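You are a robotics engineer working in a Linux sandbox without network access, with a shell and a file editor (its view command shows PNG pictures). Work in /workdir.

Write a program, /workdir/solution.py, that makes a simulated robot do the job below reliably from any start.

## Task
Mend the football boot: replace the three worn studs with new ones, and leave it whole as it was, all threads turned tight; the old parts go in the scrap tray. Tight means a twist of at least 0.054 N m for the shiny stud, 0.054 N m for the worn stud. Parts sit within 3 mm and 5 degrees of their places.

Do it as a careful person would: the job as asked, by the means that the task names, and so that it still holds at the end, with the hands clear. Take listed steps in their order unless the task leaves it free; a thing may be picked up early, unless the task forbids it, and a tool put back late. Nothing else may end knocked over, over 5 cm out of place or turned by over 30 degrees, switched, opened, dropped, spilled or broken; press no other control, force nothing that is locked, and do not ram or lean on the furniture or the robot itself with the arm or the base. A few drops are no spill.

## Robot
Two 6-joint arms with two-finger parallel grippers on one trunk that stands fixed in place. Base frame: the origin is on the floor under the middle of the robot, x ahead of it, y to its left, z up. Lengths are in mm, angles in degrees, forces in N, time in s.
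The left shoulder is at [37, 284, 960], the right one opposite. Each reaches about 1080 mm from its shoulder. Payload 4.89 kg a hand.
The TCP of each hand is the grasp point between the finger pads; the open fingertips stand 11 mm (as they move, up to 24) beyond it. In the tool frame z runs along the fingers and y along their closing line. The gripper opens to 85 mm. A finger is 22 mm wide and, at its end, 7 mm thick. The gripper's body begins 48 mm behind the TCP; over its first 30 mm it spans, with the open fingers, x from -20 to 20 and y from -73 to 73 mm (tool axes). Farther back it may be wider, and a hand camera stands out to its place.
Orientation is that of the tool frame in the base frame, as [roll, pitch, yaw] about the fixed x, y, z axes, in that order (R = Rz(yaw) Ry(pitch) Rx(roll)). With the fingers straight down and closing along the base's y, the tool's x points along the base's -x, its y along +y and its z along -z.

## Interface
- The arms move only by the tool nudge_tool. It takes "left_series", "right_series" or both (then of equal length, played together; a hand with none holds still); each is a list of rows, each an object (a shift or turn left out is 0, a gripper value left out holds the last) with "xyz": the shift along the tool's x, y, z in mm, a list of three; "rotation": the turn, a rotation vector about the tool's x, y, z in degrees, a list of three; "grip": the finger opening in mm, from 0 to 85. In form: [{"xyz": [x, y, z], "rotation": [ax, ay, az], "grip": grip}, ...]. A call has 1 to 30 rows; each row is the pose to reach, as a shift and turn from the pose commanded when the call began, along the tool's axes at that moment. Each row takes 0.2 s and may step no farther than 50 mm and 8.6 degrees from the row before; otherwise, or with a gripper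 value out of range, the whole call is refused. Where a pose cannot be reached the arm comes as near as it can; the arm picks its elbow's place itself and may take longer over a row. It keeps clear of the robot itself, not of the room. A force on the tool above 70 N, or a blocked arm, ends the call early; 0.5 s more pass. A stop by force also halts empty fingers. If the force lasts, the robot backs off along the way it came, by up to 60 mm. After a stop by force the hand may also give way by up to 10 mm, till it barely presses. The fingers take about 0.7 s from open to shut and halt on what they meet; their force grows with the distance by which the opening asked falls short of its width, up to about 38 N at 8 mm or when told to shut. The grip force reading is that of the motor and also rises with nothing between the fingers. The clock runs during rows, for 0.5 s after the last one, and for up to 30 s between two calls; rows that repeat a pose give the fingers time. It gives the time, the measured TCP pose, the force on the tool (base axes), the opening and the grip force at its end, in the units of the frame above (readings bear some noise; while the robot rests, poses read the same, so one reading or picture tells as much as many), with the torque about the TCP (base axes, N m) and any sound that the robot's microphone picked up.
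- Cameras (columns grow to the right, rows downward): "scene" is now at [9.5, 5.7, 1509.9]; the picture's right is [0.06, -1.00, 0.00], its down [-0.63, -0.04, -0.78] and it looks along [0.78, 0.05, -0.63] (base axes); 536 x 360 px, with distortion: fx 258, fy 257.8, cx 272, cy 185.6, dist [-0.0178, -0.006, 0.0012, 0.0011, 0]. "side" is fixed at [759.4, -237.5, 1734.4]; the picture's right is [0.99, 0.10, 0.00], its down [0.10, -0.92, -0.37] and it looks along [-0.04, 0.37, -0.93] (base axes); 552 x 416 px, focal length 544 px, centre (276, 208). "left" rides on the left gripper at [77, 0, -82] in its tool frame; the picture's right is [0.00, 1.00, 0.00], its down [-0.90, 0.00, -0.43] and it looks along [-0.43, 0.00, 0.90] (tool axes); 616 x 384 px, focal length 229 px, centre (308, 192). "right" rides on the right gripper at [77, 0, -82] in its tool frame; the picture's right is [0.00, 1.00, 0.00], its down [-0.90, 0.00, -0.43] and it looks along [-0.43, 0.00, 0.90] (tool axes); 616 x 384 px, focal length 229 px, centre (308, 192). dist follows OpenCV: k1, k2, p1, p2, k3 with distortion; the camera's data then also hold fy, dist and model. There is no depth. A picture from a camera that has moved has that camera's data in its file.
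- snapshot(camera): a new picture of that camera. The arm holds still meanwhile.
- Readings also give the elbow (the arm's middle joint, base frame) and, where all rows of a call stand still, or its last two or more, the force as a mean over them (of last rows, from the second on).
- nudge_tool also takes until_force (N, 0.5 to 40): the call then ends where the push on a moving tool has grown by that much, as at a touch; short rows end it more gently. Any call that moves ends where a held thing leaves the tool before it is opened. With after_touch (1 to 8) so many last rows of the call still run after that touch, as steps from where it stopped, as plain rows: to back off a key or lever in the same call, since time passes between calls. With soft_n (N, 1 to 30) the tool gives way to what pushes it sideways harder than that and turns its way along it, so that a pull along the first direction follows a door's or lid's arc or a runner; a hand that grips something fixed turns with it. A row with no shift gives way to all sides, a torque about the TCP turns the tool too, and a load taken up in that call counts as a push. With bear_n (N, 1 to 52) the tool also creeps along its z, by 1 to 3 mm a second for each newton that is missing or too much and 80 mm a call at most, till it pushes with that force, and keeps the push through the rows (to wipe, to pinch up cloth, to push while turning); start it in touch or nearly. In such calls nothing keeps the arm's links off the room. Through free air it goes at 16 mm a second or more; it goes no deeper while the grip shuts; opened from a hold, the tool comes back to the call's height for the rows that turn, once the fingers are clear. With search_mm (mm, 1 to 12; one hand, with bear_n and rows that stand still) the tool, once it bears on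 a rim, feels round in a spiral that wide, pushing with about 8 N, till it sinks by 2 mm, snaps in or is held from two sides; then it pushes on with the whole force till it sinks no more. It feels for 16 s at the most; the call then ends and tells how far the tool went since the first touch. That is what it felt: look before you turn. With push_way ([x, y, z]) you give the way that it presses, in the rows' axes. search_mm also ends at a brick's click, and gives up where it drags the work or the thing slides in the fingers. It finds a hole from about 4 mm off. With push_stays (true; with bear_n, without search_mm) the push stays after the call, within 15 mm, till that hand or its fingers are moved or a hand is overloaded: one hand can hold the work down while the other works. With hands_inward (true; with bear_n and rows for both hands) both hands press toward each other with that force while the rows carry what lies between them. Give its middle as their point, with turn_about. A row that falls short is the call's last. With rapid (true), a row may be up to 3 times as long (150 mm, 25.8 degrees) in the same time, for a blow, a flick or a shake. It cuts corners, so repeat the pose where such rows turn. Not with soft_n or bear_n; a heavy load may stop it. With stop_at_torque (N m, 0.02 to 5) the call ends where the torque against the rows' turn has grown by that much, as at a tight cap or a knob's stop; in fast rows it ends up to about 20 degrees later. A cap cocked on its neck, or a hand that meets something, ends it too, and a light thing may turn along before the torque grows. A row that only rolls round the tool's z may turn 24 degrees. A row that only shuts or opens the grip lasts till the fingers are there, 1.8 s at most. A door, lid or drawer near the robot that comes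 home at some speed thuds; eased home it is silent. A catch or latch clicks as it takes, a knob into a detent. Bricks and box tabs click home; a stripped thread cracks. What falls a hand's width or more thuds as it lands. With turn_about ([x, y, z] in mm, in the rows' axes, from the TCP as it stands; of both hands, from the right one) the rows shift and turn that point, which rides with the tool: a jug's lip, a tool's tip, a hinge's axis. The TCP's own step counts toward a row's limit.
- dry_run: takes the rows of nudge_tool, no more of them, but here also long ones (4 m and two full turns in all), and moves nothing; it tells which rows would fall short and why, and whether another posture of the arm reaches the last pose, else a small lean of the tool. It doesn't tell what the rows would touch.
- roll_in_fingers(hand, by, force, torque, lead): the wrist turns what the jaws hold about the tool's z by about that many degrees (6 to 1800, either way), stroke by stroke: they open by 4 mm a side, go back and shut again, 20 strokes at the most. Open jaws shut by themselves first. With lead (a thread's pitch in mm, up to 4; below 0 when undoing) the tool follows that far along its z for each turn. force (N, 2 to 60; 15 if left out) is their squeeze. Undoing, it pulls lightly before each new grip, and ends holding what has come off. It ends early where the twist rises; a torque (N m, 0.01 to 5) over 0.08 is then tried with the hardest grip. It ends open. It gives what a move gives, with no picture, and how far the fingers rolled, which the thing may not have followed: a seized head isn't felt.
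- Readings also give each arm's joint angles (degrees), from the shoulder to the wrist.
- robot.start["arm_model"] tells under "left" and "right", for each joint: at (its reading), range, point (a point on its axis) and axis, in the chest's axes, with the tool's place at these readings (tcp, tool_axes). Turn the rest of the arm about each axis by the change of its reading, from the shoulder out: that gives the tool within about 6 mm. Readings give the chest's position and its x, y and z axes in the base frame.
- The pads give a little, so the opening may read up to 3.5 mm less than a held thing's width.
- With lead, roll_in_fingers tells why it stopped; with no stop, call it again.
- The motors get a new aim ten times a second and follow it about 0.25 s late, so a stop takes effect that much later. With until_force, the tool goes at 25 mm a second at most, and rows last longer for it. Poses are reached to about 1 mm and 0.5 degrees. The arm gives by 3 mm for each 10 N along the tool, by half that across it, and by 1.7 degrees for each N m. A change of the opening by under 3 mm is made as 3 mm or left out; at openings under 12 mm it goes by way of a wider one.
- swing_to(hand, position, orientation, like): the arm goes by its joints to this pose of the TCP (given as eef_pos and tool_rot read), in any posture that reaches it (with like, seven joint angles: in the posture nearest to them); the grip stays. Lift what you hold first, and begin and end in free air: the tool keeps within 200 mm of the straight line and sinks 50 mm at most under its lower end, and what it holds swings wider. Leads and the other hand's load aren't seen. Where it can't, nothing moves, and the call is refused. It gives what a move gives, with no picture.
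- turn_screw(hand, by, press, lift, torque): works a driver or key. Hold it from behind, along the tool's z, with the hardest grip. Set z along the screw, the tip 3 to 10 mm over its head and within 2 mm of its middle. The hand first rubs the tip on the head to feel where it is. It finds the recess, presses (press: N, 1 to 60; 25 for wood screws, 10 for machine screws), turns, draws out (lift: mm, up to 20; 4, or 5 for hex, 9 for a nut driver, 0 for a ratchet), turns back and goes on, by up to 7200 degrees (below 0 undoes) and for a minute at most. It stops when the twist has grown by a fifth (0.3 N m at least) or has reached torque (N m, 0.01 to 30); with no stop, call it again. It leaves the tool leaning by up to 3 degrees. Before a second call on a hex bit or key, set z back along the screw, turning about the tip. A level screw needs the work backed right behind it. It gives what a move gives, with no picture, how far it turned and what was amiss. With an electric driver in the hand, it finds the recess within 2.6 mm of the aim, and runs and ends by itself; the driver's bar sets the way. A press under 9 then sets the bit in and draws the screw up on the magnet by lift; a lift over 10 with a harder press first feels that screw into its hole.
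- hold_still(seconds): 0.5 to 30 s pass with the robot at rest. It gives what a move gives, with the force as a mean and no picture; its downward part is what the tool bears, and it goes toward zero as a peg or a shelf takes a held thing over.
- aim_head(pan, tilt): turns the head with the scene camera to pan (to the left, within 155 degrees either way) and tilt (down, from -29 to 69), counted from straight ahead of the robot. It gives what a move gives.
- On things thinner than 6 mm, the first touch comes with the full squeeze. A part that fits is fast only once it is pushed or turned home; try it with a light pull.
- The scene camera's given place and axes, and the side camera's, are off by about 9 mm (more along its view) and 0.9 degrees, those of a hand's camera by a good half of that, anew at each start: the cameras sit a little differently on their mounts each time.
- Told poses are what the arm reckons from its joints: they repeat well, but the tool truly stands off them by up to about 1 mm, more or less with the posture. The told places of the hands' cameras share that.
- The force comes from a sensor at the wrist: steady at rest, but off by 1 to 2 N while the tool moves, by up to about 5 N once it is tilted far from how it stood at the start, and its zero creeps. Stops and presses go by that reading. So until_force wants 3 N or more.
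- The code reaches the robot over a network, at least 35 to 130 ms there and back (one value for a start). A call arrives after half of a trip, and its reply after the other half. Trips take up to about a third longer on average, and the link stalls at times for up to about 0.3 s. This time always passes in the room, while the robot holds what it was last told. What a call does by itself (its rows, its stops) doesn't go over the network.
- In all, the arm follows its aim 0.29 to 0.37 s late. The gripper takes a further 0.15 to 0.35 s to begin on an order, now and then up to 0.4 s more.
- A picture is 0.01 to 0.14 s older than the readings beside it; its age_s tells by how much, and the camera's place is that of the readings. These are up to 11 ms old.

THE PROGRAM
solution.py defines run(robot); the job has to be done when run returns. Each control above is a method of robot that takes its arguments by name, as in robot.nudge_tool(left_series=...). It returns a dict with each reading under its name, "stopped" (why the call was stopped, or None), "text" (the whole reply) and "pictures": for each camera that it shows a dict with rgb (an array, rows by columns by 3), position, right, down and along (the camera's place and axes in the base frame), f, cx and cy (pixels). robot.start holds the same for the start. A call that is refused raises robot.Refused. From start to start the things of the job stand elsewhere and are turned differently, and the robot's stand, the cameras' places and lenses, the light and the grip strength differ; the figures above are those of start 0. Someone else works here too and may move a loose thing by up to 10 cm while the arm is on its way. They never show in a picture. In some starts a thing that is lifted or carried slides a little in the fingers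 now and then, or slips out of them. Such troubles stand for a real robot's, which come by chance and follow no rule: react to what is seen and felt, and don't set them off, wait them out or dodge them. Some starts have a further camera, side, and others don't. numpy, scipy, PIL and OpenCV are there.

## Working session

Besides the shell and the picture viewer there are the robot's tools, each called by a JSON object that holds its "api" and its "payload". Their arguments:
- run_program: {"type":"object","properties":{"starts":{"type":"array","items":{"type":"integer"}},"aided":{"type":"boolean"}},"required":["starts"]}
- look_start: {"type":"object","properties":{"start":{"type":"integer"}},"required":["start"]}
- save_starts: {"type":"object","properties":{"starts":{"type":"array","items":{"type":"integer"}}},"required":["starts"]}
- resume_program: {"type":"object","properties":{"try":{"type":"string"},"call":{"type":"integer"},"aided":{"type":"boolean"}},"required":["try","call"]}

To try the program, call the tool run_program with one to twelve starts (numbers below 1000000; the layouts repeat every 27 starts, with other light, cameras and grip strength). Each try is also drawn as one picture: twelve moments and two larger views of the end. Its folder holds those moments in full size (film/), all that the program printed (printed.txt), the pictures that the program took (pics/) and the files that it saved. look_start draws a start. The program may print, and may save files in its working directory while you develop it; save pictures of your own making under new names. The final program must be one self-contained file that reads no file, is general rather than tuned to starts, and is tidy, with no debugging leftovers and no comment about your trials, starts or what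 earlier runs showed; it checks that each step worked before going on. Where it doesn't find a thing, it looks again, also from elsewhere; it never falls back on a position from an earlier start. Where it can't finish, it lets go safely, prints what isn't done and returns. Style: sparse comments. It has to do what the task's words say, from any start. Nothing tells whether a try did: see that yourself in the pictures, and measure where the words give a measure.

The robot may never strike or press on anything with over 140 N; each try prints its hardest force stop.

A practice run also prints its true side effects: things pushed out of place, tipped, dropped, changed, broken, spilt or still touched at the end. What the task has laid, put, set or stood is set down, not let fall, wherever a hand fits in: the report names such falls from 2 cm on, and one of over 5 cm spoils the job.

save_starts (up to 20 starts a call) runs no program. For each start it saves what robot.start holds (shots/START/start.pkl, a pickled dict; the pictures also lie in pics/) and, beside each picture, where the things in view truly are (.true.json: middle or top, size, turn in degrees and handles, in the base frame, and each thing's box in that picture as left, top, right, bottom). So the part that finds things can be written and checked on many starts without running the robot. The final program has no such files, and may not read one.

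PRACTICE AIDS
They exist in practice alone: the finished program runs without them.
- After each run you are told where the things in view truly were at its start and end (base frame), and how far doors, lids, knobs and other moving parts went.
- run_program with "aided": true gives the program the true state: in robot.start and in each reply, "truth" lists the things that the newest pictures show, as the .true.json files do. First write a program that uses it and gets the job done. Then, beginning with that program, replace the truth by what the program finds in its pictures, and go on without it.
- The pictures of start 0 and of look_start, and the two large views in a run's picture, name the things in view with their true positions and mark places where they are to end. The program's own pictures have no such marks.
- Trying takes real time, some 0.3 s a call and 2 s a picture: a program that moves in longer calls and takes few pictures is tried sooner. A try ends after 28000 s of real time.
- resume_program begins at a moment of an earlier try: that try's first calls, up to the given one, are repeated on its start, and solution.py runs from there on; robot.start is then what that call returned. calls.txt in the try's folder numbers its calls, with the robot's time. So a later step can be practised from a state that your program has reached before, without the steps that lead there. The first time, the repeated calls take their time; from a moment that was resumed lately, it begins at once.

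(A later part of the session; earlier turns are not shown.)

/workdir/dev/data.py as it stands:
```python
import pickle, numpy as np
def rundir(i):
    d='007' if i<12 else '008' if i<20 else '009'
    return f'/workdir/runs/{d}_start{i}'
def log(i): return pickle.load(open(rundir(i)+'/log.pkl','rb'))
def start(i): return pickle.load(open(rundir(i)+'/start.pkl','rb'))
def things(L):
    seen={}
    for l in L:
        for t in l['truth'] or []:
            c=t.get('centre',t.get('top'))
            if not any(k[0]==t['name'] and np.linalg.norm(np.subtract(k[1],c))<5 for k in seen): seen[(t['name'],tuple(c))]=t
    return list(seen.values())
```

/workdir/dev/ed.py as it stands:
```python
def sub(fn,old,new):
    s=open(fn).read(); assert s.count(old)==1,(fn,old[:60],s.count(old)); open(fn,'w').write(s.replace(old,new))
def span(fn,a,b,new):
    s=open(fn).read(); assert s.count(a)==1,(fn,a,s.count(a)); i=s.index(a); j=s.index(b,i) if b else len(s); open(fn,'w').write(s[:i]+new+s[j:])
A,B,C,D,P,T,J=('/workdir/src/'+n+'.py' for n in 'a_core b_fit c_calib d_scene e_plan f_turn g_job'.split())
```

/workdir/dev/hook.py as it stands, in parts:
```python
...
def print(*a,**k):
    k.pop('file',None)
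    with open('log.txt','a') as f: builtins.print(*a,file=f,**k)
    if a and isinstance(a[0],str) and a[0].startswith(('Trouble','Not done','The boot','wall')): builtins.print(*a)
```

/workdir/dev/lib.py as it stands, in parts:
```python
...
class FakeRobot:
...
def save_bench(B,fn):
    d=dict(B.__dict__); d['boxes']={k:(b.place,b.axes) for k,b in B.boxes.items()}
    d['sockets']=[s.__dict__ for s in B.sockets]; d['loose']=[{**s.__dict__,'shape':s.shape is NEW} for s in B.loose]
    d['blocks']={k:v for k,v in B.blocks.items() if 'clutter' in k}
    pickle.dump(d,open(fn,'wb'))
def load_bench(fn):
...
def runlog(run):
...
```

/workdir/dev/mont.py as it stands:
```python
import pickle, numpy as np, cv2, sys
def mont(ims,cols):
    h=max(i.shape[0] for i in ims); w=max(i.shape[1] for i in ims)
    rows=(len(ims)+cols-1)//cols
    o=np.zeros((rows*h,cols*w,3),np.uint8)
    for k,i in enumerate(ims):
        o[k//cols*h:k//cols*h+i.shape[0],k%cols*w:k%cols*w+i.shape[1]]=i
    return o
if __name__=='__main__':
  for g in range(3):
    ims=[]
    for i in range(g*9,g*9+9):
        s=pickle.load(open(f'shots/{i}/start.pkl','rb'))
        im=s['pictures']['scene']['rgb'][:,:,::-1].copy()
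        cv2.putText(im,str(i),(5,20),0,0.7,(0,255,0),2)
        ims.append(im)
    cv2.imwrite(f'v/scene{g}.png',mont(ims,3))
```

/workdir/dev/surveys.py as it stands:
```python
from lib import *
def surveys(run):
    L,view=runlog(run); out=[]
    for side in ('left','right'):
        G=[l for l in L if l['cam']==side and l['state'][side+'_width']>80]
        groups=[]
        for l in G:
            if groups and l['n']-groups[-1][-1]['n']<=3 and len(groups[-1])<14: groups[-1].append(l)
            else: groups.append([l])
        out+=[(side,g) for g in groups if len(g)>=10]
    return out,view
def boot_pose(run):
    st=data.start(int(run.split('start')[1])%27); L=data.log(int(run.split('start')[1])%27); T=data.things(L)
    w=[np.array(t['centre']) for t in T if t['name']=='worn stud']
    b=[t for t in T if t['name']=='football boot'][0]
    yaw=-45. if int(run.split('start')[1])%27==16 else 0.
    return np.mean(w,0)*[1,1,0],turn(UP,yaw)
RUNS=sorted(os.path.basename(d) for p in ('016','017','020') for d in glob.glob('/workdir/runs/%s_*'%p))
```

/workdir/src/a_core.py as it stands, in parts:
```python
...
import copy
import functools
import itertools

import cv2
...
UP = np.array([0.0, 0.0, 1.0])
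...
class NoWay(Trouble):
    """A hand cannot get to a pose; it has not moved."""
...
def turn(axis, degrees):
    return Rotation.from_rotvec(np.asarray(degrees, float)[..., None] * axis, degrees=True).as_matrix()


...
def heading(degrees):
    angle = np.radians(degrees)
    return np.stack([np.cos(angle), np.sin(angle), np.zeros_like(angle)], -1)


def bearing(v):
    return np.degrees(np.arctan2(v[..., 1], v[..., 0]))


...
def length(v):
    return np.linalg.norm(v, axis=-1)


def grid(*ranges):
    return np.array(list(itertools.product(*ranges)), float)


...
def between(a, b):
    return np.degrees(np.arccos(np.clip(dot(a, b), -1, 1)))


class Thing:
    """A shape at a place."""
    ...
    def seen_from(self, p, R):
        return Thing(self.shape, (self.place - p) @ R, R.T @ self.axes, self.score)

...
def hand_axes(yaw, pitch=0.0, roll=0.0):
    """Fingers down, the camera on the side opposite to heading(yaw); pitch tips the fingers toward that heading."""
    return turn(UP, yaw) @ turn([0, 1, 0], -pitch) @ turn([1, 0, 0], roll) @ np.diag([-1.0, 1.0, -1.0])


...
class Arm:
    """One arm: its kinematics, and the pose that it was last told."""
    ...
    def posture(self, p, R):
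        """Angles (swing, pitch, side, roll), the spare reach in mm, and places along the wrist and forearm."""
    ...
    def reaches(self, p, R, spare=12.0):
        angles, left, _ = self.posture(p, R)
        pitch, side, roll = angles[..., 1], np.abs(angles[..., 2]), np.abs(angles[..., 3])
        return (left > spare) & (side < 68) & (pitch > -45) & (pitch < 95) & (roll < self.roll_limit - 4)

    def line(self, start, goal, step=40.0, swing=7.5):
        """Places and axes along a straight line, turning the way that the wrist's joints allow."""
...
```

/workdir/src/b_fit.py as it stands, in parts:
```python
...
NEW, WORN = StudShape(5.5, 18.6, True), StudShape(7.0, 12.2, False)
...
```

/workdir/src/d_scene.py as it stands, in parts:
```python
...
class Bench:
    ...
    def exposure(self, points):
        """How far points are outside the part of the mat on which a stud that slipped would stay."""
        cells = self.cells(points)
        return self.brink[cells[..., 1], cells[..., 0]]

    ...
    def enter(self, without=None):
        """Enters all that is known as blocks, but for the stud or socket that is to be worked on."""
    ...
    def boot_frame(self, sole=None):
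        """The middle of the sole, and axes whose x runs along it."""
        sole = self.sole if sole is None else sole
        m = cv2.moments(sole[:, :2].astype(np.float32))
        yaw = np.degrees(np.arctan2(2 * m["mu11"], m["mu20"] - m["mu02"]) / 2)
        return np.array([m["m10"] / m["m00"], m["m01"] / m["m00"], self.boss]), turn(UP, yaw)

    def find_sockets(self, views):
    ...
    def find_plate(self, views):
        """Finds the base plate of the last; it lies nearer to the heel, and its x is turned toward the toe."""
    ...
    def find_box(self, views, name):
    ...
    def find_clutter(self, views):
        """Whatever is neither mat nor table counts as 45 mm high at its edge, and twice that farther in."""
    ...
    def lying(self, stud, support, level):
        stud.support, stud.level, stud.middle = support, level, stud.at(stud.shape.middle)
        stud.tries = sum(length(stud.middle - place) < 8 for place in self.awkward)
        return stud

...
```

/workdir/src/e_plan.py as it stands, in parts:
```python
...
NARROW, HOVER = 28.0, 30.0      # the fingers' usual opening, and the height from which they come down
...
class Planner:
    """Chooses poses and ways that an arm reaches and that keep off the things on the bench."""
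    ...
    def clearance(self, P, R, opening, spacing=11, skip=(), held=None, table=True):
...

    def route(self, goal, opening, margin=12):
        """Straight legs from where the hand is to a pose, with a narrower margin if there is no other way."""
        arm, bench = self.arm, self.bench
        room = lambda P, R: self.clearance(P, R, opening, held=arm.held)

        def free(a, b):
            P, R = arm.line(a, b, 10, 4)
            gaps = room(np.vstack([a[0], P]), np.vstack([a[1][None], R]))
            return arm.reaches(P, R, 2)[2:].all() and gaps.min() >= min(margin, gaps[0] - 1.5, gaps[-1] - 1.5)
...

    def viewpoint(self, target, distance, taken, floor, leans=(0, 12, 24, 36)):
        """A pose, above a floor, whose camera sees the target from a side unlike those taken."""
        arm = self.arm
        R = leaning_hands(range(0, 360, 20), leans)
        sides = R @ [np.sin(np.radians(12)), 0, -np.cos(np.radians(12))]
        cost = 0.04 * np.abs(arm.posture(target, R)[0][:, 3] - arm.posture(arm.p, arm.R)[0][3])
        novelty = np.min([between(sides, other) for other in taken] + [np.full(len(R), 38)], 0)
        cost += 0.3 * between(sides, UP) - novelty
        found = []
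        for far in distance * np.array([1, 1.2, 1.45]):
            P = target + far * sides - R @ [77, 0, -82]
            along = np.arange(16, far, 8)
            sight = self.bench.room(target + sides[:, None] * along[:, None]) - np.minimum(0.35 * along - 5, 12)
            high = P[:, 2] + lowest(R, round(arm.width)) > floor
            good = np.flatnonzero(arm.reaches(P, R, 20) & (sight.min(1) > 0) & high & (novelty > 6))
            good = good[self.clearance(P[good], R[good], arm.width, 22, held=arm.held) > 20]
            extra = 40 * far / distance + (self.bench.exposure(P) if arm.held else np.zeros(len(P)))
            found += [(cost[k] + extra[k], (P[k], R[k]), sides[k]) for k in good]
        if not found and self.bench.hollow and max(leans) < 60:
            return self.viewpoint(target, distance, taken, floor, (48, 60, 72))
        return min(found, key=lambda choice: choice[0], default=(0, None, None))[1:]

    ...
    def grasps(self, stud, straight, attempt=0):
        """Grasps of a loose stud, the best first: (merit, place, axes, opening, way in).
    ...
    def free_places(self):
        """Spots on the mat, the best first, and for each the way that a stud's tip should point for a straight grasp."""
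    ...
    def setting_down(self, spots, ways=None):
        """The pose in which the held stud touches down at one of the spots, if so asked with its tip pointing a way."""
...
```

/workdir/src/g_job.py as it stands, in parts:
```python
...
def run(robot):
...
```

{"api": "run_program", "payload": {"starts": [10,16,7,12], "aided": true}}

```text
start 10: the program ran to its end; ended at 1659 s after 559 calls; force stops 0; side effects: none; picture: runs/025_start10/film.png
truly, at the start (base frame, mm): shiny stud middle [884.0, -126.0, 752.0], turned -84.0 degrees; shiny stud middle [716.0, 35.0, 909.0], turned 0.0 degrees; shiny stud middle [831.0, -14.0, 909.0], turned 0.0 degrees; shiny stud middle [814.0, -149.0, 749.0], turned -68.0 degrees; shiny stud middle [759.0, -137.0, 749.0], turned 29.0 degrees; shiny stud middle [891.0, 41.0, 909.0], turned 0.0 degrees; worn stud middle [716.0, -6.0, 906.0], turned 0.0 degrees; worn stud middle [831.0, 44.0, 906.0], turned 0.0 degrees; worn stud middle [891.0, -13.0, 906.0], turned 0.0 degrees; scrap tray top [818.0, 155.0, 745.0], turned 0.0 degrees; shine brush middle [712.0, -313.0, 768.0], turned 0.0 degrees; brown cream jar middle [674.0, -236.0, 769.0], turned 0.0 degrees; black cream jar middle [752.0, -236.0, 769.0], turned 0.0 degrees; dauber brush middle [818.0, -313.0, 787.0], turned -90.0 degrees; navy cream jar middle [673.0, 263.0, 761.0], turned -90.0 degrees; thumb nut middle [658.0, -412.0, 747.0], turned -90.0 degrees
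truly, at the end (base frame, mm): shiny stud middle [884.0, -126.0, 752.0], turned -84.0 degrees; shiny stud middle [716.0, 35.0, 909.0], turned 0.0 degrees; shiny stud middle [831.0, -14.0, 909.0], turned 0.0 degrees; shiny stud middle [884.0, -21.0, 767.0], turned 99.0 degrees; shiny stud middle [687.0, 123.0, 750.0], turned -127.0 degrees; shiny stud middle [891.0, 41.0, 909.0], turned 0.0 degrees; worn stud middle [716.0, -6.0, 906.0], turned 0.0 degrees; worn stud middle [831.0, 44.0, 906.0], turned 0.0 degrees; worn stud middle [891.0, -13.0, 906.0], turned 0.0 degrees; scrap tray top [818.0, 155.0, 745.0], turned 0.0 degrees; scrap tray middle [818.0, 155.0, 754.0], turned 0.0 degrees; football boot middle [818.0, 15.0, 822.0], turned 0.0 degrees; navy cream jar middle [673.0, 263.0, 761.0], turned -90.0 degrees; suede brush middle [783.0, 263.0, 760.0], turned -2.0 degrees; stud rack middle [818.0, -93.0, 751.0], turned 3.0 degrees; lace box middle [910.0, 263.0, 753.0], turned 2.0 degrees
truly, parts that move: brown carton right bottom flap turns from 90 (shut) to 0 (open) degrees: -0 at the start, -0 to -0 on the way, -0 at the end; brown carton right top flap turns from 90 (shut) to 0 (open) degrees: -0 at the start, -0 to -0 on the way, -0 at the end; brown carton right wall turns from 90 (shut) to 0 (open) degrees: 2 at the start, 2 to 2 on the way, 2 at the end; brown carton back bottom flap turns from 90 (shut) to 0 (open) degrees: 0 at the start, 0 to 0 on the way, 0 at the end; brown carton back top flap turns from 90 (shut) to 0 (open) degrees: 0 at the start, 0 to 0 on the way, 0 at the end
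Trouble? RESULT (85, 25, 60) True 0 True 158
Trouble: a stud slipped out of the fingers
Trouble: the fingers did not get round a stud
Trouble? RESULT (20, -42, 0) True 2 True 354
Trouble: the right hand finds no free way
Trouble: the right hand finds no free way
Trouble: the right hand finds no free way
Trouble? RESULT (90, -35, 140) False 2 True 243
Trouble? RESULT (135, 20, 100) True 0 True 231
wall 1928 cpu 369 sim 1658.6

start 16: the program ran to its end; ended at 268 s after 99 calls; force stops 0; side effects: none; picture: runs/025_start16/film.png
truly, at the start (base frame, mm): shiny stud middle [767.0, -424.0, 749.0], turned 22.0 degrees; shiny stud middle [744.0, -269.0, 909.0], turned -45.0 degrees; shiny stud middle [790.0, -385.0, 909.0], turned -45.0 degrees; shiny stud middle [743.0, -520.0, 749.0], turned 160.0 degrees; shiny stud middle [785.0, -481.0, 750.0], turned -69.0 degrees; shiny stud middle [871.0, -389.0, 909.0], turned -45.0 degrees; worn stud middle [715.0, -298.0, 906.0], turned -45.0 degrees; worn stud middle [831.0, -344.0, 906.0], turned -45.0 degrees; worn stud middle [833.0, -427.0, 906.0], turned -45.0 degrees; scrap tray top [951.0, -294.0, 745.0], turned -45.0 degrees; shine brush middle [494.0, -513.0, 768.0], turned -45.0 degrees; brown cream jar middle [522.0, -431.0, 769.0], turned -45.0 degrees; thumb nut middle [386.0, -544.0, 747.0], turned -135.0 degrees; spacer middle [346.0, -584.0, 757.0], turned -135.0 degrees; thumb nut middle [430.0, -588.0, 747.0], turned -135.0 degrees; black cream jar middle [577.0, -486.0, 769.0], turned -45.0 degrees
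truly, at the end (base frame, mm): shiny stud middle [767.0, -424.0, 749.0], turned 22.0 degrees; shiny stud middle [744.0, -269.0, 909.0], turned -45.0 degrees; shiny stud middle [790.0, -385.0, 909.0], turned -45.0 degrees; shiny stud middle [748.0, -422.0, 751.0], turned 52.0 degrees; shiny stud middle [785.0, -481.0, 750.0], turned -69.0 degrees; shiny stud middle [871.0, -389.0, 909.0], turned -45.0 degrees; worn stud middle [715.0, -298.0, 906.0], turned -45.0 degrees; worn stud middle [831.0, -344.0, 906.0], turned -45.0 degrees; worn stud middle [833.0, -427.0, 906.0], turned -45.0 degrees; scrap tray top [951.0, -294.0, 745.0], turned -45.0 degrees; football boot middle [801.0, -356.0, 822.0], turned -45.0 degrees; stud rack middle [711.0, -433.0, 751.0], turned -46.0 degrees; dauber brush middle [626.0, -531.0, 787.0], turned -135.0 degrees; black cream jar middle [577.0, -486.0, 769.0], turned -45.0 degrees; shine caddy middle [592.0, -554.0, 754.0], turned -45.0 degrees; scrap tray middle [951.0, -294.0, 754.0], turned -45.0 degrees
truly, parts that move: brown carton right top flap turns from 90 (shut) to 0 (open) degrees: -0 at the start, -0 to -0 on the way, -0 at the end
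Trouble: the right hand finds no free way
Trouble: the right hand finds no free way
Trouble: the right camera cannot be brought over the boot
Trouble: the right camera cannot be brought over the boot
Trouble? RESULT (20, -42, 0) False 2 True 98
Trouble planting the right camera cannot be brought over the boot
wall 361 cpu 82 sim 267.9

start 7: the program ran to its end; ended at 1323 s after 440 calls; force stops 0; side effects: none; picture: runs/025_start7/film.png
truly, at the start (base frame, mm): shiny stud middle [740.0, -232.0, 749.0], turned -32.0 degrees; shiny stud middle [716.0, -65.0, 909.0], turned 0.0 degrees; shiny stud middle [831.0, -114.0, 909.0], turned 0.0 degrees; shiny stud middle [878.0, -233.0, 749.0], turned -91.0 degrees; shiny stud middle [790.0, -241.0, 749.0], turned -64.0 degrees; shiny stud middle [891.0, -59.0, 909.0], turned 0.0 degrees; worn stud middle [716.0, -106.0, 906.0], turned 0.0 degrees; worn stud middle [831.0, -56.0, 906.0], turned 0.0 degrees; worn stud middle [891.0, -113.0, 906.0], turned 0.0 degrees; scrap tray top [838.0, 64.0, 745.0], turned -2.0 degrees; navy cream jar middle [673.0, 163.0, 761.0], turned -90.0 degrees; brown cream jar middle [674.0, -336.0, 769.0], turned 0.0 degrees; football boot middle [818.0, -85.0, 822.0], turned 0.0 degrees; suede brush middle [783.0, 163.0, 760.0], turned -2.0 degrees; black cream jar middle [752.0, -336.0, 769.0], turned 0.0 degrees; shine brush middle [712.0, -413.0, 768.0], turned 0.0 degrees
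truly, at the end (base frame, mm): shiny stud middle [687.0, 22.0, 749.0], turned -120.0 degrees; shiny stud middle [716.0, -65.0, 909.0], turned 0.0 degrees; shiny stud middle [831.0, -114.0, 909.0], turned 0.0 degrees; shiny stud middle [878.0, -233.0, 749.0], turned -91.0 degrees; shiny stud middle [790.0, -241.0, 749.0], turned -64.0 degrees; shiny stud middle [891.0, -59.0, 909.0], turned 0.0 degrees; worn stud middle [716.0, -106.0, 906.0], turned 0.0 degrees; worn stud middle [831.0, -56.0, 906.0], turned 0.0 degrees; worn stud middle [891.0, -113.0, 906.0], turned 0.0 degrees; scrap tray top [838.0, 64.0, 745.0], turned -2.0 degrees; navy cream jar middle [673.0, 163.0, 761.0], turned -90.0 degrees; scrap tray middle [838.0, 64.0, 754.0], turned -2.0 degrees; football boot middle [818.0, -85.0, 822.0], turned 0.0 degrees; suede brush middle [783.0, 163.0, 760.0], turned -2.0 degrees; stud rack middle [821.0, -197.0, 751.0], turned 5.0 degrees; lace box middle [910.0, 163.0, 753.0], turned 2.0 degrees
truly, parts that move: brown carton right wall turns from 90 (shut) to 0 (open) degrees: 2 at the start, 2 to 2 on the way, 2 at the end; brown carton back wall turns from 90 (shut) to 0 (open) degrees: 178 at the start, 178 to 178 on the way, 178 at the end; brown carton right bottom flap turns from 90 (shut) to 0 (open) degrees: -0 at the start, -0 to -0 on the way, -0 at the end; brown carton back bottom flap turns from 90 (shut) to 0 (open) degrees: 0 at the start, 0 to 0 on the way, 0 at the end; brown carton right top flap turns from 90 (shut) to 0 (open) degrees: -0 at the start, -0 to -0 on the way, -0 at the end; brown carton back top flap turns from 90 (shut) to 0 (open) degrees: 0 at the start, 0 to 0 on the way, 0 at the end
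Trouble? RESULT (-90, 45, 20) True 0 True 440
Trouble? RESULT (40, 50, 90) True 0 True 412
wall 1632 cpu 429 sim 1323.3

start 12: the program ran to its end; ended at 1179 s after 417 calls; force stops 0; side effects: none; picture: runs/025_start12/film.png
truly, at the start (base frame, mm): shiny stud middle [834.0, -206.0, 748.0], turned -170.0 degrees; shiny stud middle [716.0, -15.0, 909.0], turned 0.0 degrees; shiny stud middle [831.0, -64.0, 909.0], turned 0.0 degrees; shiny stud middle [784.0, -177.0, 749.0], turned -162.0 degrees; shiny stud middle [869.0, -187.0, 749.0], turned 159.0 degrees; shiny stud middle [891.0, -9.0, 909.0], turned 0.0 degrees; worn stud middle [716.0, -56.0, 906.0], turned 0.0 degrees; worn stud middle [831.0, -6.0, 906.0], turned 0.0 degrees; worn stud middle [891.0, -63.0, 906.0], turned 0.0 degrees; scrap tray top [805.0, 114.0, 745.0], turned -1.0 degrees; brown cream jar middle [674.0, -286.0, 769.0], turned 0.0 degrees; shine brush middle [712.0, -363.0, 768.0], turned 0.0 degrees; black cream jar middle [752.0, -286.0, 769.0], turned 0.0 degrees; football boot middle [818.0, -35.0, 822.0], turned 0.0 degrees; dauber brush middle [818.0, -283.0, 787.0], turned -90.0 degrees
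truly, at the end (base frame, mm): shiny stud middle [677.0, -148.0, 749.0], turned -22.0 degrees; shiny stud middle [716.0, -15.0, 909.0], turned 0.0 degrees; shiny stud middle [831.0, -64.0, 909.0], turned 0.0 degrees; shiny stud middle [701.0, 74.0, 749.0], turned 70.0 degrees; shiny stud middle [869.0, -187.0, 749.0], turned 159.0 degrees; shiny stud middle [891.0, -9.0, 909.0], turned 0.0 degrees; worn stud middle [716.0, -56.0, 906.0], turned 0.0 degrees; worn stud middle [831.0, -6.0, 906.0], turned 0.0 degrees; worn stud middle [891.0, -63.0, 906.0], turned 0.0 degrees; scrap tray top [805.0, 114.0, 745.0], turned -1.0 degrees; brown cream jar middle [674.0, -286.0, 769.0], turned 0.0 degrees; black cream jar middle [752.0, -286.0, 769.0], turned 0.0 degrees; football boot middle [818.0, -35.0, 822.0], turned 0.0 degrees; stud rack middle [846.0, -148.0, 751.0], turned -8.0 degrees; dauber brush middle [818.0, -283.0, 787.0], turned -90.0 degrees; shine brush middle [712.0, -363.0, 768.0], turned 0.0 degrees
truly, parts that move: brown carton right bottom flap turns from 90 (shut) to 0 (open) degrees: -0 at the start, -0 to -0 on the way, -0 at the end; brown carton right wall turns from 90 (shut) to 0 (open) degrees: 2 at the start, 2 to 2 on the way, 2 at the end; brown carton back bottom flap turns from 90 (shut) to 0 (open) degrees: 0 at the start, 0 to 0 on the way, 0 at the end; brown carton back wall turns from 90 (shut) to 0 (open) degrees: 178 at the start, 178 to 178 on the way, 178 at the end; brown carton right top flap turns from 90 (shut) to 0 (open) degrees: -0 at the start, -0 to -0 on the way, -0 at the end; brown carton back top flap turns from 90 (shut) to 0 (open) degrees: 0 at the start, 0 to 0 on the way, 0 at the end
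Trouble: the fingers did not get round a stud
Trouble? RESULT (-90, 45, 20) True 1 True 270
Trouble? RESULT (40, 50, 90) True 0 True 319
Trouble? RESULT (70, -30, 0) True 0 True 121
wall 1447 cpu 316 sim 1178.8
```

```bash
cd /workdir; cp dev/final_v17.py solution.py; cut -c1-170 runs/025_start16/log.txt; echo; grep -v "^   track\|^   loose$" runs/025_start10/log.txt | cut -c1-130 | sed -n 14,75p; grep -h "no plant" runs/025*/log.txt
```

```text
survey right 14 [-1.7 -0.4  2.9  0.5 -0.  -0.7] boss 901.6 mat 740.8 {'plate': array([ 785., -338.]), 'rack': array([ 711., -432.]), 'tray': array([ 951., -294.])} [('w',
no plant grasp
   loose new table [ 742.8 -518.9  749.2] t90 1.26; new table [ 767.7 -424.   749.3] t90 1.04; new table [ 784.3 -480.2  749.1] t100 1.02;
   loose new table [ 742.7 -519.3  748.9] t90 1.17; new table [ 785.1 -479.9  748.9] t109 1.15;
pick [ 742.7 -519.3  748.9] lean 0 open 33 short -0.6 True [0.4 0.8 1. ]
   held 1.33 w24.4 [-0.2 -7.  16.5] [-0.03  1.    0.05] moved [-0.2  0.6 -0.2] 3
      true centre err (tool) [-1.6 -0.5  1.6] tilt 90 mine 93
PLANTED at [ 770. -382.  741.]
   loose new table [ 767.2 -424.   749.3] t90 0.99; new plate [ 769.3 -382.4  767.1] t90 0.89; new table [ 784.1 -480.   749.6] t106 0.81;
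HOLLOW [ 769.3  -382.44  767.12]
   loose new table [ 767.2 -423.9  748.9] t90 1.21; new plate [ 768.9 -382.2  767. ] t90 0.96;
      true err [-0.9  1.   0. ] tilt 90
pick [ 768.9 -382.2  767. ] lean 43 open 33 short -1.0 True [ 0.8  0.3 -0.3]
   held 0.91 w24.1 [ 3.6  7.  19.7] [-0.06 -1.    0.03] moved [-1.7  0.1  0.2] 13
      true centre err (tool) [-0.6  0.4  1.3] tilt 93 mine 91
Trouble: the right hand finds no free way
Trouble: the right hand finds no free way
Trouble: the right camera cannot be brought over the boot
Trouble: the right camera cannot be brought over the boot
Trouble? RESULT (20, -42, 0) False 2 True 98
Trouble planting the right camera cannot be brought over the boot
no plant grasp
wall 361 cpu 82 sim 267.9

   held 0.70 w24.0 [ 3.4  7.  22.7] [-0.06 -1.   -0.01] moved [-1.  -0.7  1. ] 14
      true centre err (tool) [ 0.6 -0.2 -0.3] tilt 90 mine 90
set down True 1.9 [685.6 121.5 773.2]
Trouble? RESULT (85, 25, 60) True 0 True 158
   loose new table [ 814.6 -149.4  749.5] t90 0.84;
pick [ 814.6 -149.4  749.5] lean 3 open 33 short -0.8 True [-0.8 -0.1  0.5]
   held 1.07 w24.0 [-1.9 -7.1 17.3] [-0.21  0.97 -0.14] moved [-1.3  0.6  0.6] 6
      true centre err (tool) [-1.4 -0.7  0.6] tilt 87 mine 84
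PLANTED at [814. -28. 741.]
   loose new plate [812.9 -30.  767.1] t90 0.84; new table [ 884.1 -123.2  753.4] t64 0.72;
HOLLOW [812.88 -30.   767.13]
   loose new plate [812.6 -29.9 767.3] t90 0.79;
      true err [-0.6 -1.1  0.3] tilt 90
pick [812.6 -29.9 767.3] lean 33 open 33 short -0.5 True [-0.4 -3.8  1.8]
   held 1.04 w24.0 [ 1.7 -7.1 19. ] [-0.13  0.96  0.25] moved [-1.5  0.1 -1.1] 9
      true centre err (tool) [ 0.7 -0.2 -0.1] tilt 98 mine 98
Trouble: a stud slipped out of the fingers
survey right 13 [-5.7 -0.2  3.9 -0.3  0.4 -0. ] boss 901.3 mat 740.5 {'plate': array([794.,  14.]), 'rack': array([818., -93.]), '
   loose new table [692.5 -93.2 751.3] t180 0.93; new table [ 883.5 -127.6  751.3] t121 0.75;
   loose new table [691.1 -94.4 751. ] t180 1.21;
      true err [ 1.1 -0.4 -1.2] tilt 166
pick [691.1 -94.4 751. ] lean 1 open 25 short 3.2 True [-0.8  0.2  1.2]
Trouble: the fingers did not get round a stud
survey right 13 [-5.7 -0.2  3.9 -0.3  0.4 -0. ] boss 901.3 mat 740.5 {'plate': array([794.,  14.]), 'rack': array([818., -93.]), '
   loose new table [ 725.5 -104.8  749.2] t90 0.86;
   loose new table [ 725.  -104.5  749.3] t90 0.84;
      true err [-0.6 -1.   0.3] tilt 90
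pick [ 725.  -104.5  749.3] lean 2 open 29 short -0.1 True [-0.4 -0.5  0.8]
   held 0.82 w18.4 [ 3.4 -0.  17.1] [-1.    0.01  0.  ] moved [-0.2 -0.2 -0.1] 2
      true centre err (tool) [ 0.5 -0.6  0.1] tilt 90 mine 92
set down True 0.7 [ 666.6 -105.6  766.6]
Trouble? RESULT (20, -42, 0) True 2 True 354
   loose new table [ 662.2 -102.7  749. ] t90 0.95;
pick [ 662.2 -102.7  749. ] lean 1 open 33 short -0.4 True [-0.5 -0.4  0.9]
   held 1.07 w24.0 [ 0.4 -7.1 16.6] [0.19 0.98 0.08] moved [-0.  -0.2 -0. ] 5
      true centre err (tool) [-0.4 -0.1  1.4] tilt 89 mine 94
PLANTED at [884. -21. 741.]
   loose new plate [882.8 -21.9 767.6] t90 0.88; new table [901.6  -3.8 751.6] t124 0.74; new table [ 883.3 -127.4  751.8] t124 0.
HOLLOW [882.83 -21.87 767.63]
   loose new plate [883.  -21.4 766.9] t90 0.82;
      true err [-0.2 -0.3 -0.1] tilt 90
Trouble: the right hand finds no free way
survey right 12 [-5.7 -0.2  3.9 -0.3  0.4 -0. ] boss 901.3 mat 740.5 {'plate': array([794.,  14.]), 'rack': array([818., -93.]), '
   loose new plate [883.1 -21.3 767.2] t90 0.80;
      true err [-0.1 -0.2  0.2] tilt 90
Trouble: the right hand finds no free way
survey right 12 [-5.7 -0.2  3.9 -0.3  0.4 -0. ] boss 901.3 mat 740.5 {'plate': array([794.,  15.]), 'rack': array([818., -93.]), '
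   loose new plate [883.  -22.3 767.2] t90 0.86;
      true err [-0.2 -1.1  0.2] tilt 90
Trouble: the right hand finds no free way
Trouble? RESULT (90, -35, 140) False 2 True 243
survey left 12 [  3.3  -0.3 -10.7  -0.1   0.2   0.1] boss 901.3 mat 740.5 {'plate': array([794.,  14.]), 'rack': array([818., -93.
   loose new table [686.3 122.4 749.2] t90 1.03;
pick [686.3 122.4 749.2] lean 2 open 33 short -0.3 True [-0.5  0.2  1.2]
   held 1.21 w24.0 [-0.1  7.1 18.2] [-0.16 -0.98 -0.09] moved [-0.6 -0.1  1.1] 9
      true centre err (tool) [-1.1  0.2  0.2] tilt 90 mine 83
PLANTED at [929.  33. 741.]
   loose new plate [883.6 -21.2 766.6] t90 0.86; new table [ 883.3 -127.9  751.1] t119 0.84;
   loose new table [ 883.7 -127.1  751.8] t124 0.98; new plate [883.5 -22.  767.3] t90 0.81;
   loose new table [932.5  30.5 749.9] t94 1.01;
HOLLOW [932.49  30.47 749.89]
   loose new table [931.4  29.3 747.8] t90 0.94;
no plant grasp
no plant grasp
no plant grasp
no plant grasp
no plant way
```

```bash
cd /workdir/dev; cat > t_stuck.py <<'E'
from lib import *
import surveys as S
def rebuild(run):
    G,view=S.surveys(run); side,g=min(G,key=lambda x:x[1][0]['n']); V=[view(l) for l in g]; i=int(run.split('start')[1])%27
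    B=load_bench('benches/%d.pkl'%i); B.sockets=[]; B.boxes={}; B.loose=[]
    B.find_sockets(V); B.find_plate(V); [B.find_box(V,n) for n in('rack','tray')]; B.find_clutter(V); B.hollow=True; B.enter(); return B
if __name__=='__main__':
  B=rebuild('025_start16'); save_bench(B,'/tmp/b16.pkl'); save_bench(rebuild('025_start10'),'/tmp/b10.pkl')
  L,view=runlog('025_start16'); v=view(L[-1]); p,R=v.tool; print(p,R[:,2],R[:,0])
  arm=Arm(FakeRobot(data.start(16)),'right'); P=Planner(B,arm); print(arm.posture(p,R)[:2])
  for name,d in (('up',UP),('back',-R[:,2]),('aside',-B.boxes['plate'].axes[:,1]),('in',heading(bearing(arm.base-p)))):
    Q=p+np.arange(0,81,10)[:,None]*d; RR=np.tile(R,(len(Q),1,1)); print(name,P.clearance(Q,RR,24),arm.reaches(Q,RR,2)*1)
  names=list(B.blocks)
  print({n:float(P.clearance(p[None],R[None],24,skip=[m for m in names if m!=n],table=False)[0].round(1)) for n in names})
E
OMP_NUM_THREADS=1 python t_stuck.py
```

```text
[ 754.3 -409.7  809.2] [ 0.31  0.61 -0.73] [-0.37 -0.63 -0.68]
(array([-24.61,   2.23,  42.81, -84.02]), np.float64(296.18990114910173))
up [ 7.28  1.63 -2.6  -5.59 -5.59 -5.59 -5.59 -5.59 -5.59] [1 1 1 1 1 1 1 1 1]
back [ 7.28  1.2   1.58  5.71 11.17 15.57 21.82 22.   22.  ] [1 1 1 1 1 1 1 1 1]
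aside [  7.28  -2.   -12.6  -13.65 -17.85 -18.8  -21.95 -23.1  -23.1 ] [1 1 1 1 1 1 1 1 1]
in [  7.28   0.6   -7.   -13.08 -13.65 -14.6  -17.85 -18.8  -21.6 ] [1 1 1 1 1 1 1 1 1]
{'clutter': 22.0, 'tall clutter': 7.6, 'plate': 22.0, 'rack': 22.0, 'tray': 22.0, 'boot': 7.3, 'post': 22.0, 'bosses': 14.4, 'worn': 22.0, 'sound': 14.8}
```

```bash
cd /workdir/dev; cat > e20.py <<'E'
from ed import *
span(P,'    def route(self, goal','    def viewpoint(','''    def legs(self, start, goal, opening):
        """The ends of at most three straight legs from pose to pose, or None."""
        arm, bench = self.arm, self.bench
        room = lambda P, R: self.clearance(P, R, opening, held=arm.held)

        def free(a, b):
            P, R = arm.line(a, b, 10, 4)
            gaps = room(np.vstack([a[0], P]), np.vstack([a[1][None], R]))
            return arm.reaches(P, R, 2)[2:].all() and gaps.min() >= min(12, gaps[0] - 1.5, gaps[-1] - 1.5)

        def stations(p, R):
            middle, axes = bench.boot_frame()
            aside = axes[:, 1] * np.sign((p - middle) @ axes[:, 1])
            inward = heading(bearing(arm.base - p))
            P = np.array([p - back * R[:, 2] + away * aside + pull * inward
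                          for back, away in ((0, 0), (50, 0), (30, 50)) for pull in (0, 70, 150)])
            heights = bench.mat + 60, bench.mat + 110, bench.boss + 60, bench.boss + 110
            P = np.unique([np.maximum(P, [-9999, -9999, z]) for z in heights], axis=0)
            P = P.reshape(-1, 3)
            axes = np.broadcast_to(R, (len(P), 3, 3))
            return [(p, R)] + [(q, R) for q in P[arm.reaches(P, axes) & (room(P, axes) > 14)] if length(q - p) > 15]

        if free(start, goal):
            return [goal]
        outs, ins = stations(*start), stations(*goal)
        leaves = functools.lru_cache(None)(lambda i: i == 0 or free(start, outs[i]))
        arrives = functools.lru_cache(None)(lambda j: j == 0 or free(ins[j], goal))

        def cost(pair):
            way = np.array([start[0], outs[pair[0]][0], ins[pair[1]][0], goal[0]])
            return length(np.diff(way, axis=0)).sum() + (4 * bench.exposure(way).max() if arm.held else 0)

        for i, j in sorted(itertools.product(range(len(outs)), range(len(ins))), key=cost):
            if leaves(i) and arrives(j) and free(outs[i], ins[j]):
                return [outs[i]] * (i > 0) + [ins[j]] + [goal] * (j > 0)
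        return None

    def way_out(self, p, R, opening):
        """Small steps from a tight place up into the open, along the middle of what room there is."""
        steps, axes = grid(*[(-8, 0, 8)] * 3), np.tile(R, (27, 1, 1))
        queue, seen = [(0, [(0, 0, 0)])], {(0, 0, 0)}
        while queue and len(seen) < 4000:
            way = heapq.heappop(queue)[1]
            if p[2] + way[-1][2] > self.bench.boss + 40:
                return [(p + shift, R) for shift in way]
            shifts = way[-1] + steps
            gaps = self.clearance(p + shifts, axes, opening, held=self.arm.held) * self.arm.reaches(p + shifts, axes, 2)
            for shift, gap in zip(map(tuple, shifts), gaps):
                if gap > 1 and shift not in seen:
                    seen.add(shift)
                    heapq.heappush(queue, (length(shift[:2]) / 10 - shift[2] - 5 * min(gap, 14), way + [shift]))
        return None

    def route(self, goal, opening):
        """The poses by which the hand gets to a goal."""
        start = (self.arm.p, self.arm.R)
        legs = self.legs(start, goal, opening)
        if legs:
            return legs
        out, back = self.way_out(*start, opening), self.way_out(*goal, opening)
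        legs = out and back and self.legs(out[-1], back[-1], opening)
        if not legs:
            raise NoWay("the %s hand finds no free way" % self.arm.side)
        print("   way out", len(out), len(back))  #D
        return out[1:] + legs + back[-2::-1]

''')
sub(A,'import functools\n','import functools\nimport heapq\n')
E
python e20.py; cat > t_stuck2.py <<'E'
from lib import *
def trial(B,arm,s):
    P=Planner(B,arm); B.loose=[s]; B.enter(s); G=P.grasps(s,False)
    _,p,R,o,w=G[0]; B.enter(); arm.held=None; arm.p,arm.R=arm.base*[1,.9,1]+[420,0,200],hand_axes(0)
    def show(goal,o):
        t=time.time()
        try: r=P.route(goal,o)
        except NoWay: return print('  NOWAY %.1f'%(time.time()-t))
        at=(arm.p,arm.R); m=[]
        for q in r: a,b=arm.line(at,q,2,4); m.append(P.clearance(a,b,o,held=arm.held).min()); at=q
        print('  ok %.1fs'%(time.time()-t),np.round(m).astype(int))
    print('lean %.0f'%between(R[:,2],-UP)); show((p-HOVER*w,R),o)
    B.loose=[]; B.enter(); arm.held=s.seen_from(p,R); arm.p,arm.R=p+3*UP-HOVER*w,R; arm.width=18
    pose=P.setting_down(*P.free_places()); show((pose[0]+40*UP,pose[1]),18)
for i,m,yaw in((16,[768.9,-382.2,767.],-45),(10,[883,-21.4,766.9],99+90),(10,[883,-21.4,766.9],99)):
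    B=load_bench('/tmp/b%d.pkl'%i); B.hollow=True; arm=Arm(FakeRobot(data.start(i)),'right')
    ax=turn(UP,yaw)@turn([0,1,0],90)
    for tries in range(3):
        s=B.lying(Thing(NEW,np.array(m)-ax@NEW.middle,ax,0.9),'plate',B.mat+18); s.tries=tries; trial(B,arm,s)
E
OMP_NUM_THREADS=1 python t_stuck2.py
```

```text
lean 39
  ok 0.0s [5]
  ok 0.3s [ 2 14 22]
lean 40
  ok 0.0s [5]
  ok 0.3s [ 2 13 22]
lean 38
  ok 0.0s [4]
  ok 0.4s [ 2 19 16]
lean 46
   way out 1 18
  ok 0.1s [16 16 14 15 14 15 15 15 15 15 15 15 13  9 10 11 10  4]
   way out 19 18
  ok 0.2s [ 4 14 12 10  9 11 14 14 14 14 14 14 14 14 16 15 14 15 20 22 22 22 22 22 22 22 22 22 22 22 22 22 22 22 20 19 16]
lean 47
   way out 1 18
  ok 0.1s [18 18 15 14 13 15 15 15 15 15 15 15 11  6  7 10 11  5]
   way out 19 18
  ok 0.2s [ 5 15 13  9  7  9 14 14 14 14 14 14 14 14 14 14 14 15 20 22 22 22 22 22 22 22 22 22 22 22 22 22 22 22 21 20 16]
lean 44
  ok 0.0s [16  2]
  ok 0.4s [ 1 12 17]
lean 43
  ok 0.0s [18  4]
  ok 0.1s [ 2 13 14]
lean 34
  ok 0.0s [0]
  ok 0.3s [-1 22 14]
lean 45
  ok 0.0s [15  2]
   way out 21 18
  ok 0.2s [ 4 13 12 13 14 14 15 14 14 14 14 14 14 14 14 14 14 14 16 16 17 22 22 22 22 22 22 22 22 22 22 22 22 22 20 20 19 19 18]
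```

```bash
cd /workdir/dev; (OMP_NUM_THREADS=1 python fake.py 0 1 2 3 4 5 6 7 8 9 10 11 12 > /tmp/fa.txt 2>&1 & OMP_NUM_THREADS=1 python fake.py 13 14 15 16 17 18 19 20 21 22 23 24 25 26 > /tmp/fb.txt 2>&1; wait); cut -c1-150 /tmp/fa.txt /tmp/fb.txt; grep -c "way out\|HOLLOW" /tmp/fake*.txt | grep -v ":0"
```

```text
Still running in the background as job /tmp/bash_jobs.1000/e08915ed6de6 (pid 10079).
```

```bash
cat /tmp/bash_jobs.1000/e08915ed6de6/stdout
```

```text
0 ([], 1296) supply 6 [] arms lllrlr sw ['104', '340', '336', '124', '340', '340'] 83s
1 ([], 1175) supply 6 [] arms llllll sw ['140', '340', '336', '140', '340', '336'] 49s
2 ([], 1154) supply 4 [] arms lllrlr sw ['124', '340', '336', '124', '340', '340'] 43s
3 ([], 1218) supply 6 [] arms rrrrll sw ['140', '336', '340', '140', '336', '340'] 59s
4 ([], 1215) supply 6 [] arms rrrrrr sw ['168', '336', '340', '168', '336', '340'] 53s
5 ([], 1208) supply 6 [] arms rrrrrr sw ['168', '336', '340', '168', '336', '340'] 60s
6 ([], 1250) supply 5 [] arms lllrll sw ['104', '340', '336', '124', '340', '336'] 40s
7 ([], 1222) supply 6 [] arms rrrrrr sw ['164', '336', '340', '164', '336', '340'] 45s
8 ([], 1191) supply 5 [] arms lllrll sw ['124', '340', '336', '124', '340', '336'] 38s
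9 ([], 1359) supply 6 [] arms lllllr sw ['108', '340', '336', '108', '340', '340'] 45s
10 ([], 1287) supply 6 [] arms lllrll sw ['104', '340', '336', '124', '340', '336'] 43s
11 ([], 1210) supply 6 [] arms llllll sw ['156', '340', '336', '156', '340', '336'] 46s
12 ([], 1212) supply 6 [] arms rrrrll sw ['140', '336', '340', '140', '336', '340'] 53s
13 ([], 1206) supply 6 [] arms lllllr sw ['120', '340', '336', '120', '340', '340'] 48s
14 ([], 1184) supply 6 [] arms llllll sw ['120', '340', '336', '120', '340', '336'] 55s
15 ([], 1238) supply 6 [] arms llllll sw ['124', '340', '336', '124', '340', '336'] 44s
16 ([], 972) supply 6 [] arms rrrrrr sw ['340', '336', '340', '340', '336', '340'] 40s
17 ([], 1229) supply 6 [] arms rrrrll sw ['140', '336', '340', '140', '336', '340'] 62s
18 ([], 1211) supply 6 [] arms llllll sw ['156', '340', '336', '156', '340', '336'] 43s
19 ([], 1161) supply 6 [] arms llllll sw ['136', '340', '336', '136', '340', '336'] 42s
20 ([], 1229) supply 6 [] arms llllll sw ['124', '336', '336', '124', '336', '336'] 45s
21 ([], 1161) supply 6 [] arms llllll sw ['140', '340', '336', '140', '340', '336'] 40s
22 ([], 1235) supply 6 [] arms llllll sw ['124', '340', '336', '124', '340', '336'] 55s
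23 ([], 1257) supply 5 [] arms lllrll sw ['104', '336', '336', '124', '336', '336'] 43s
24 ([], 1248) supply 5 [] arms lllrll sw ['104', '340', '336', '124', '340', '336'] 33s
25 ([], 1167) supply 6 [] arms llllll sw ['140', '340', '336', '140', '340', '336'] 43s
26 ([], 1172) supply 5 [] arms lllllr sw ['136', '340', '336', '136', '340', '340'] 49s
/tmp/fake0.txt:1
/tmp/fake1.txt:1
/tmp/fake13.txt:1
/tmp/fake16.txt:1
/tmp/fake2.txt:1
/tmp/fake20.txt:1
```

```bash
grep -B3 -A2 "way out\|HOLLOW" /tmp/fake{0,1,13,16,2,20}.txt | cut -c1-170
```

```text
/tmp/fake0.txt-out at -236
/tmp/fake0.txt-set down True 0.0 [818.5  153.   774.67]
/tmp/fake0.txt-== 552.0 supply [891. -14.]
/tmp/fake0.txt:HOLLOW [818.36 -57.28 750.95]
/tmp/fake0.txt-survey right 14 [0. 0. 0. 0. 0. 0.] boss 902.6 mat 741.8 {'plate': array([794.,  16.]), 'rack': array([ 818., -105.]), 'tray': array([818., 153.])} [('e', 
/tmp/fake0.txt-pick [818.4 -57.3 751. ] lean 18 open 33 short 0.0 True [0. 0. 0.]
--
/tmp/fake1.txt-   grip 80 w16.0 e0.0 F[0. 0. 0.]
/tmp/fake1.txt-tight at 2180
/tmp/fake1.txt-== 951.0 supply [717.  93.]
/tmp/fake1.txt:HOLLOW [884.06  42.7  749.97]
/tmp/fake1.txt-pick [884.1  42.7 750. ] lean 20 open 33 short 0.0 True [0. 0. 0.]
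/tmp/fake1.txt-set down True 0.0 [707.96 220.07 774.39]
--
/tmp/fake13.txt-   grip 80 w16.0 e0.0 F[0. 0. 0.]
/tmp/fake13.txt-tight at 2179
/tmp/fake13.txt-== 979.0 supply [716.  43.]
/tmp/fake13.txt:HOLLOW [837.16 -15.4  748.86]
/tmp/fake13.txt-pick [837.2 -15.4 748.9] lean 17 open 29 short -0.0 True [0. 0. 0.]
/tmp/fake13.txt-set down True 0.0 [706.31 177.75 769.09]
--
/tmp/fake16.txt-   grip 80 w16.0 e0.0 F[0. 0. 0.]
/tmp/fake16.txt-tight at 2177
/tmp/fake16.txt-== 739.0 supply [ 714. -298.]
/tmp/fake16.txt:HOLLOW [ 766.5  -424.27  749.36]
/tmp/fake16.txt-pick [ 766.5 -424.3  749.4] lean 22 open 33 short 0.0 True [0. 0. 0.]
/tmp/fake16.txt-set down True -0.0 [ 783.46 -180.77  770.73]
--
/tmp/fake2.txt-   grip 80 w16.0 e0.0 F[0. 0. 0.]
/tmp/fake2.txt-tight at 2218
/tmp/fake2.txt-== 909.0 supply [716.  -6.]
/tmp/fake2.txt:HOLLOW [886.61 -55.89 750.63]
/tmp/fake2.txt-pick [886.6 -55.9 750.6] lean 20 open 33 short 0.0 True [0. 0. 0.]
/tmp/fake2.txt-set down True -0.0 [693.89 132.91 772.5 ]
--
/tmp/fake20.txt-   grip 80 w16.0 e0.0 F[0. 0. 0.]
/tmp/fake20.txt-tight at 2179
/tmp/fake20.txt-== 1004.0 supply [716.  -5.]
/tmp/fake20.txt:HOLLOW [762.7  -53.83 751.96]
/tmp/fake20.txt-pick [762.7 -53.8 752. ] lean 16 open 29 short 0.0 True [0. 0. 0.]
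/tmp/fake20.txt-set down True 0.0 [701.56 129.6  767.45]
```

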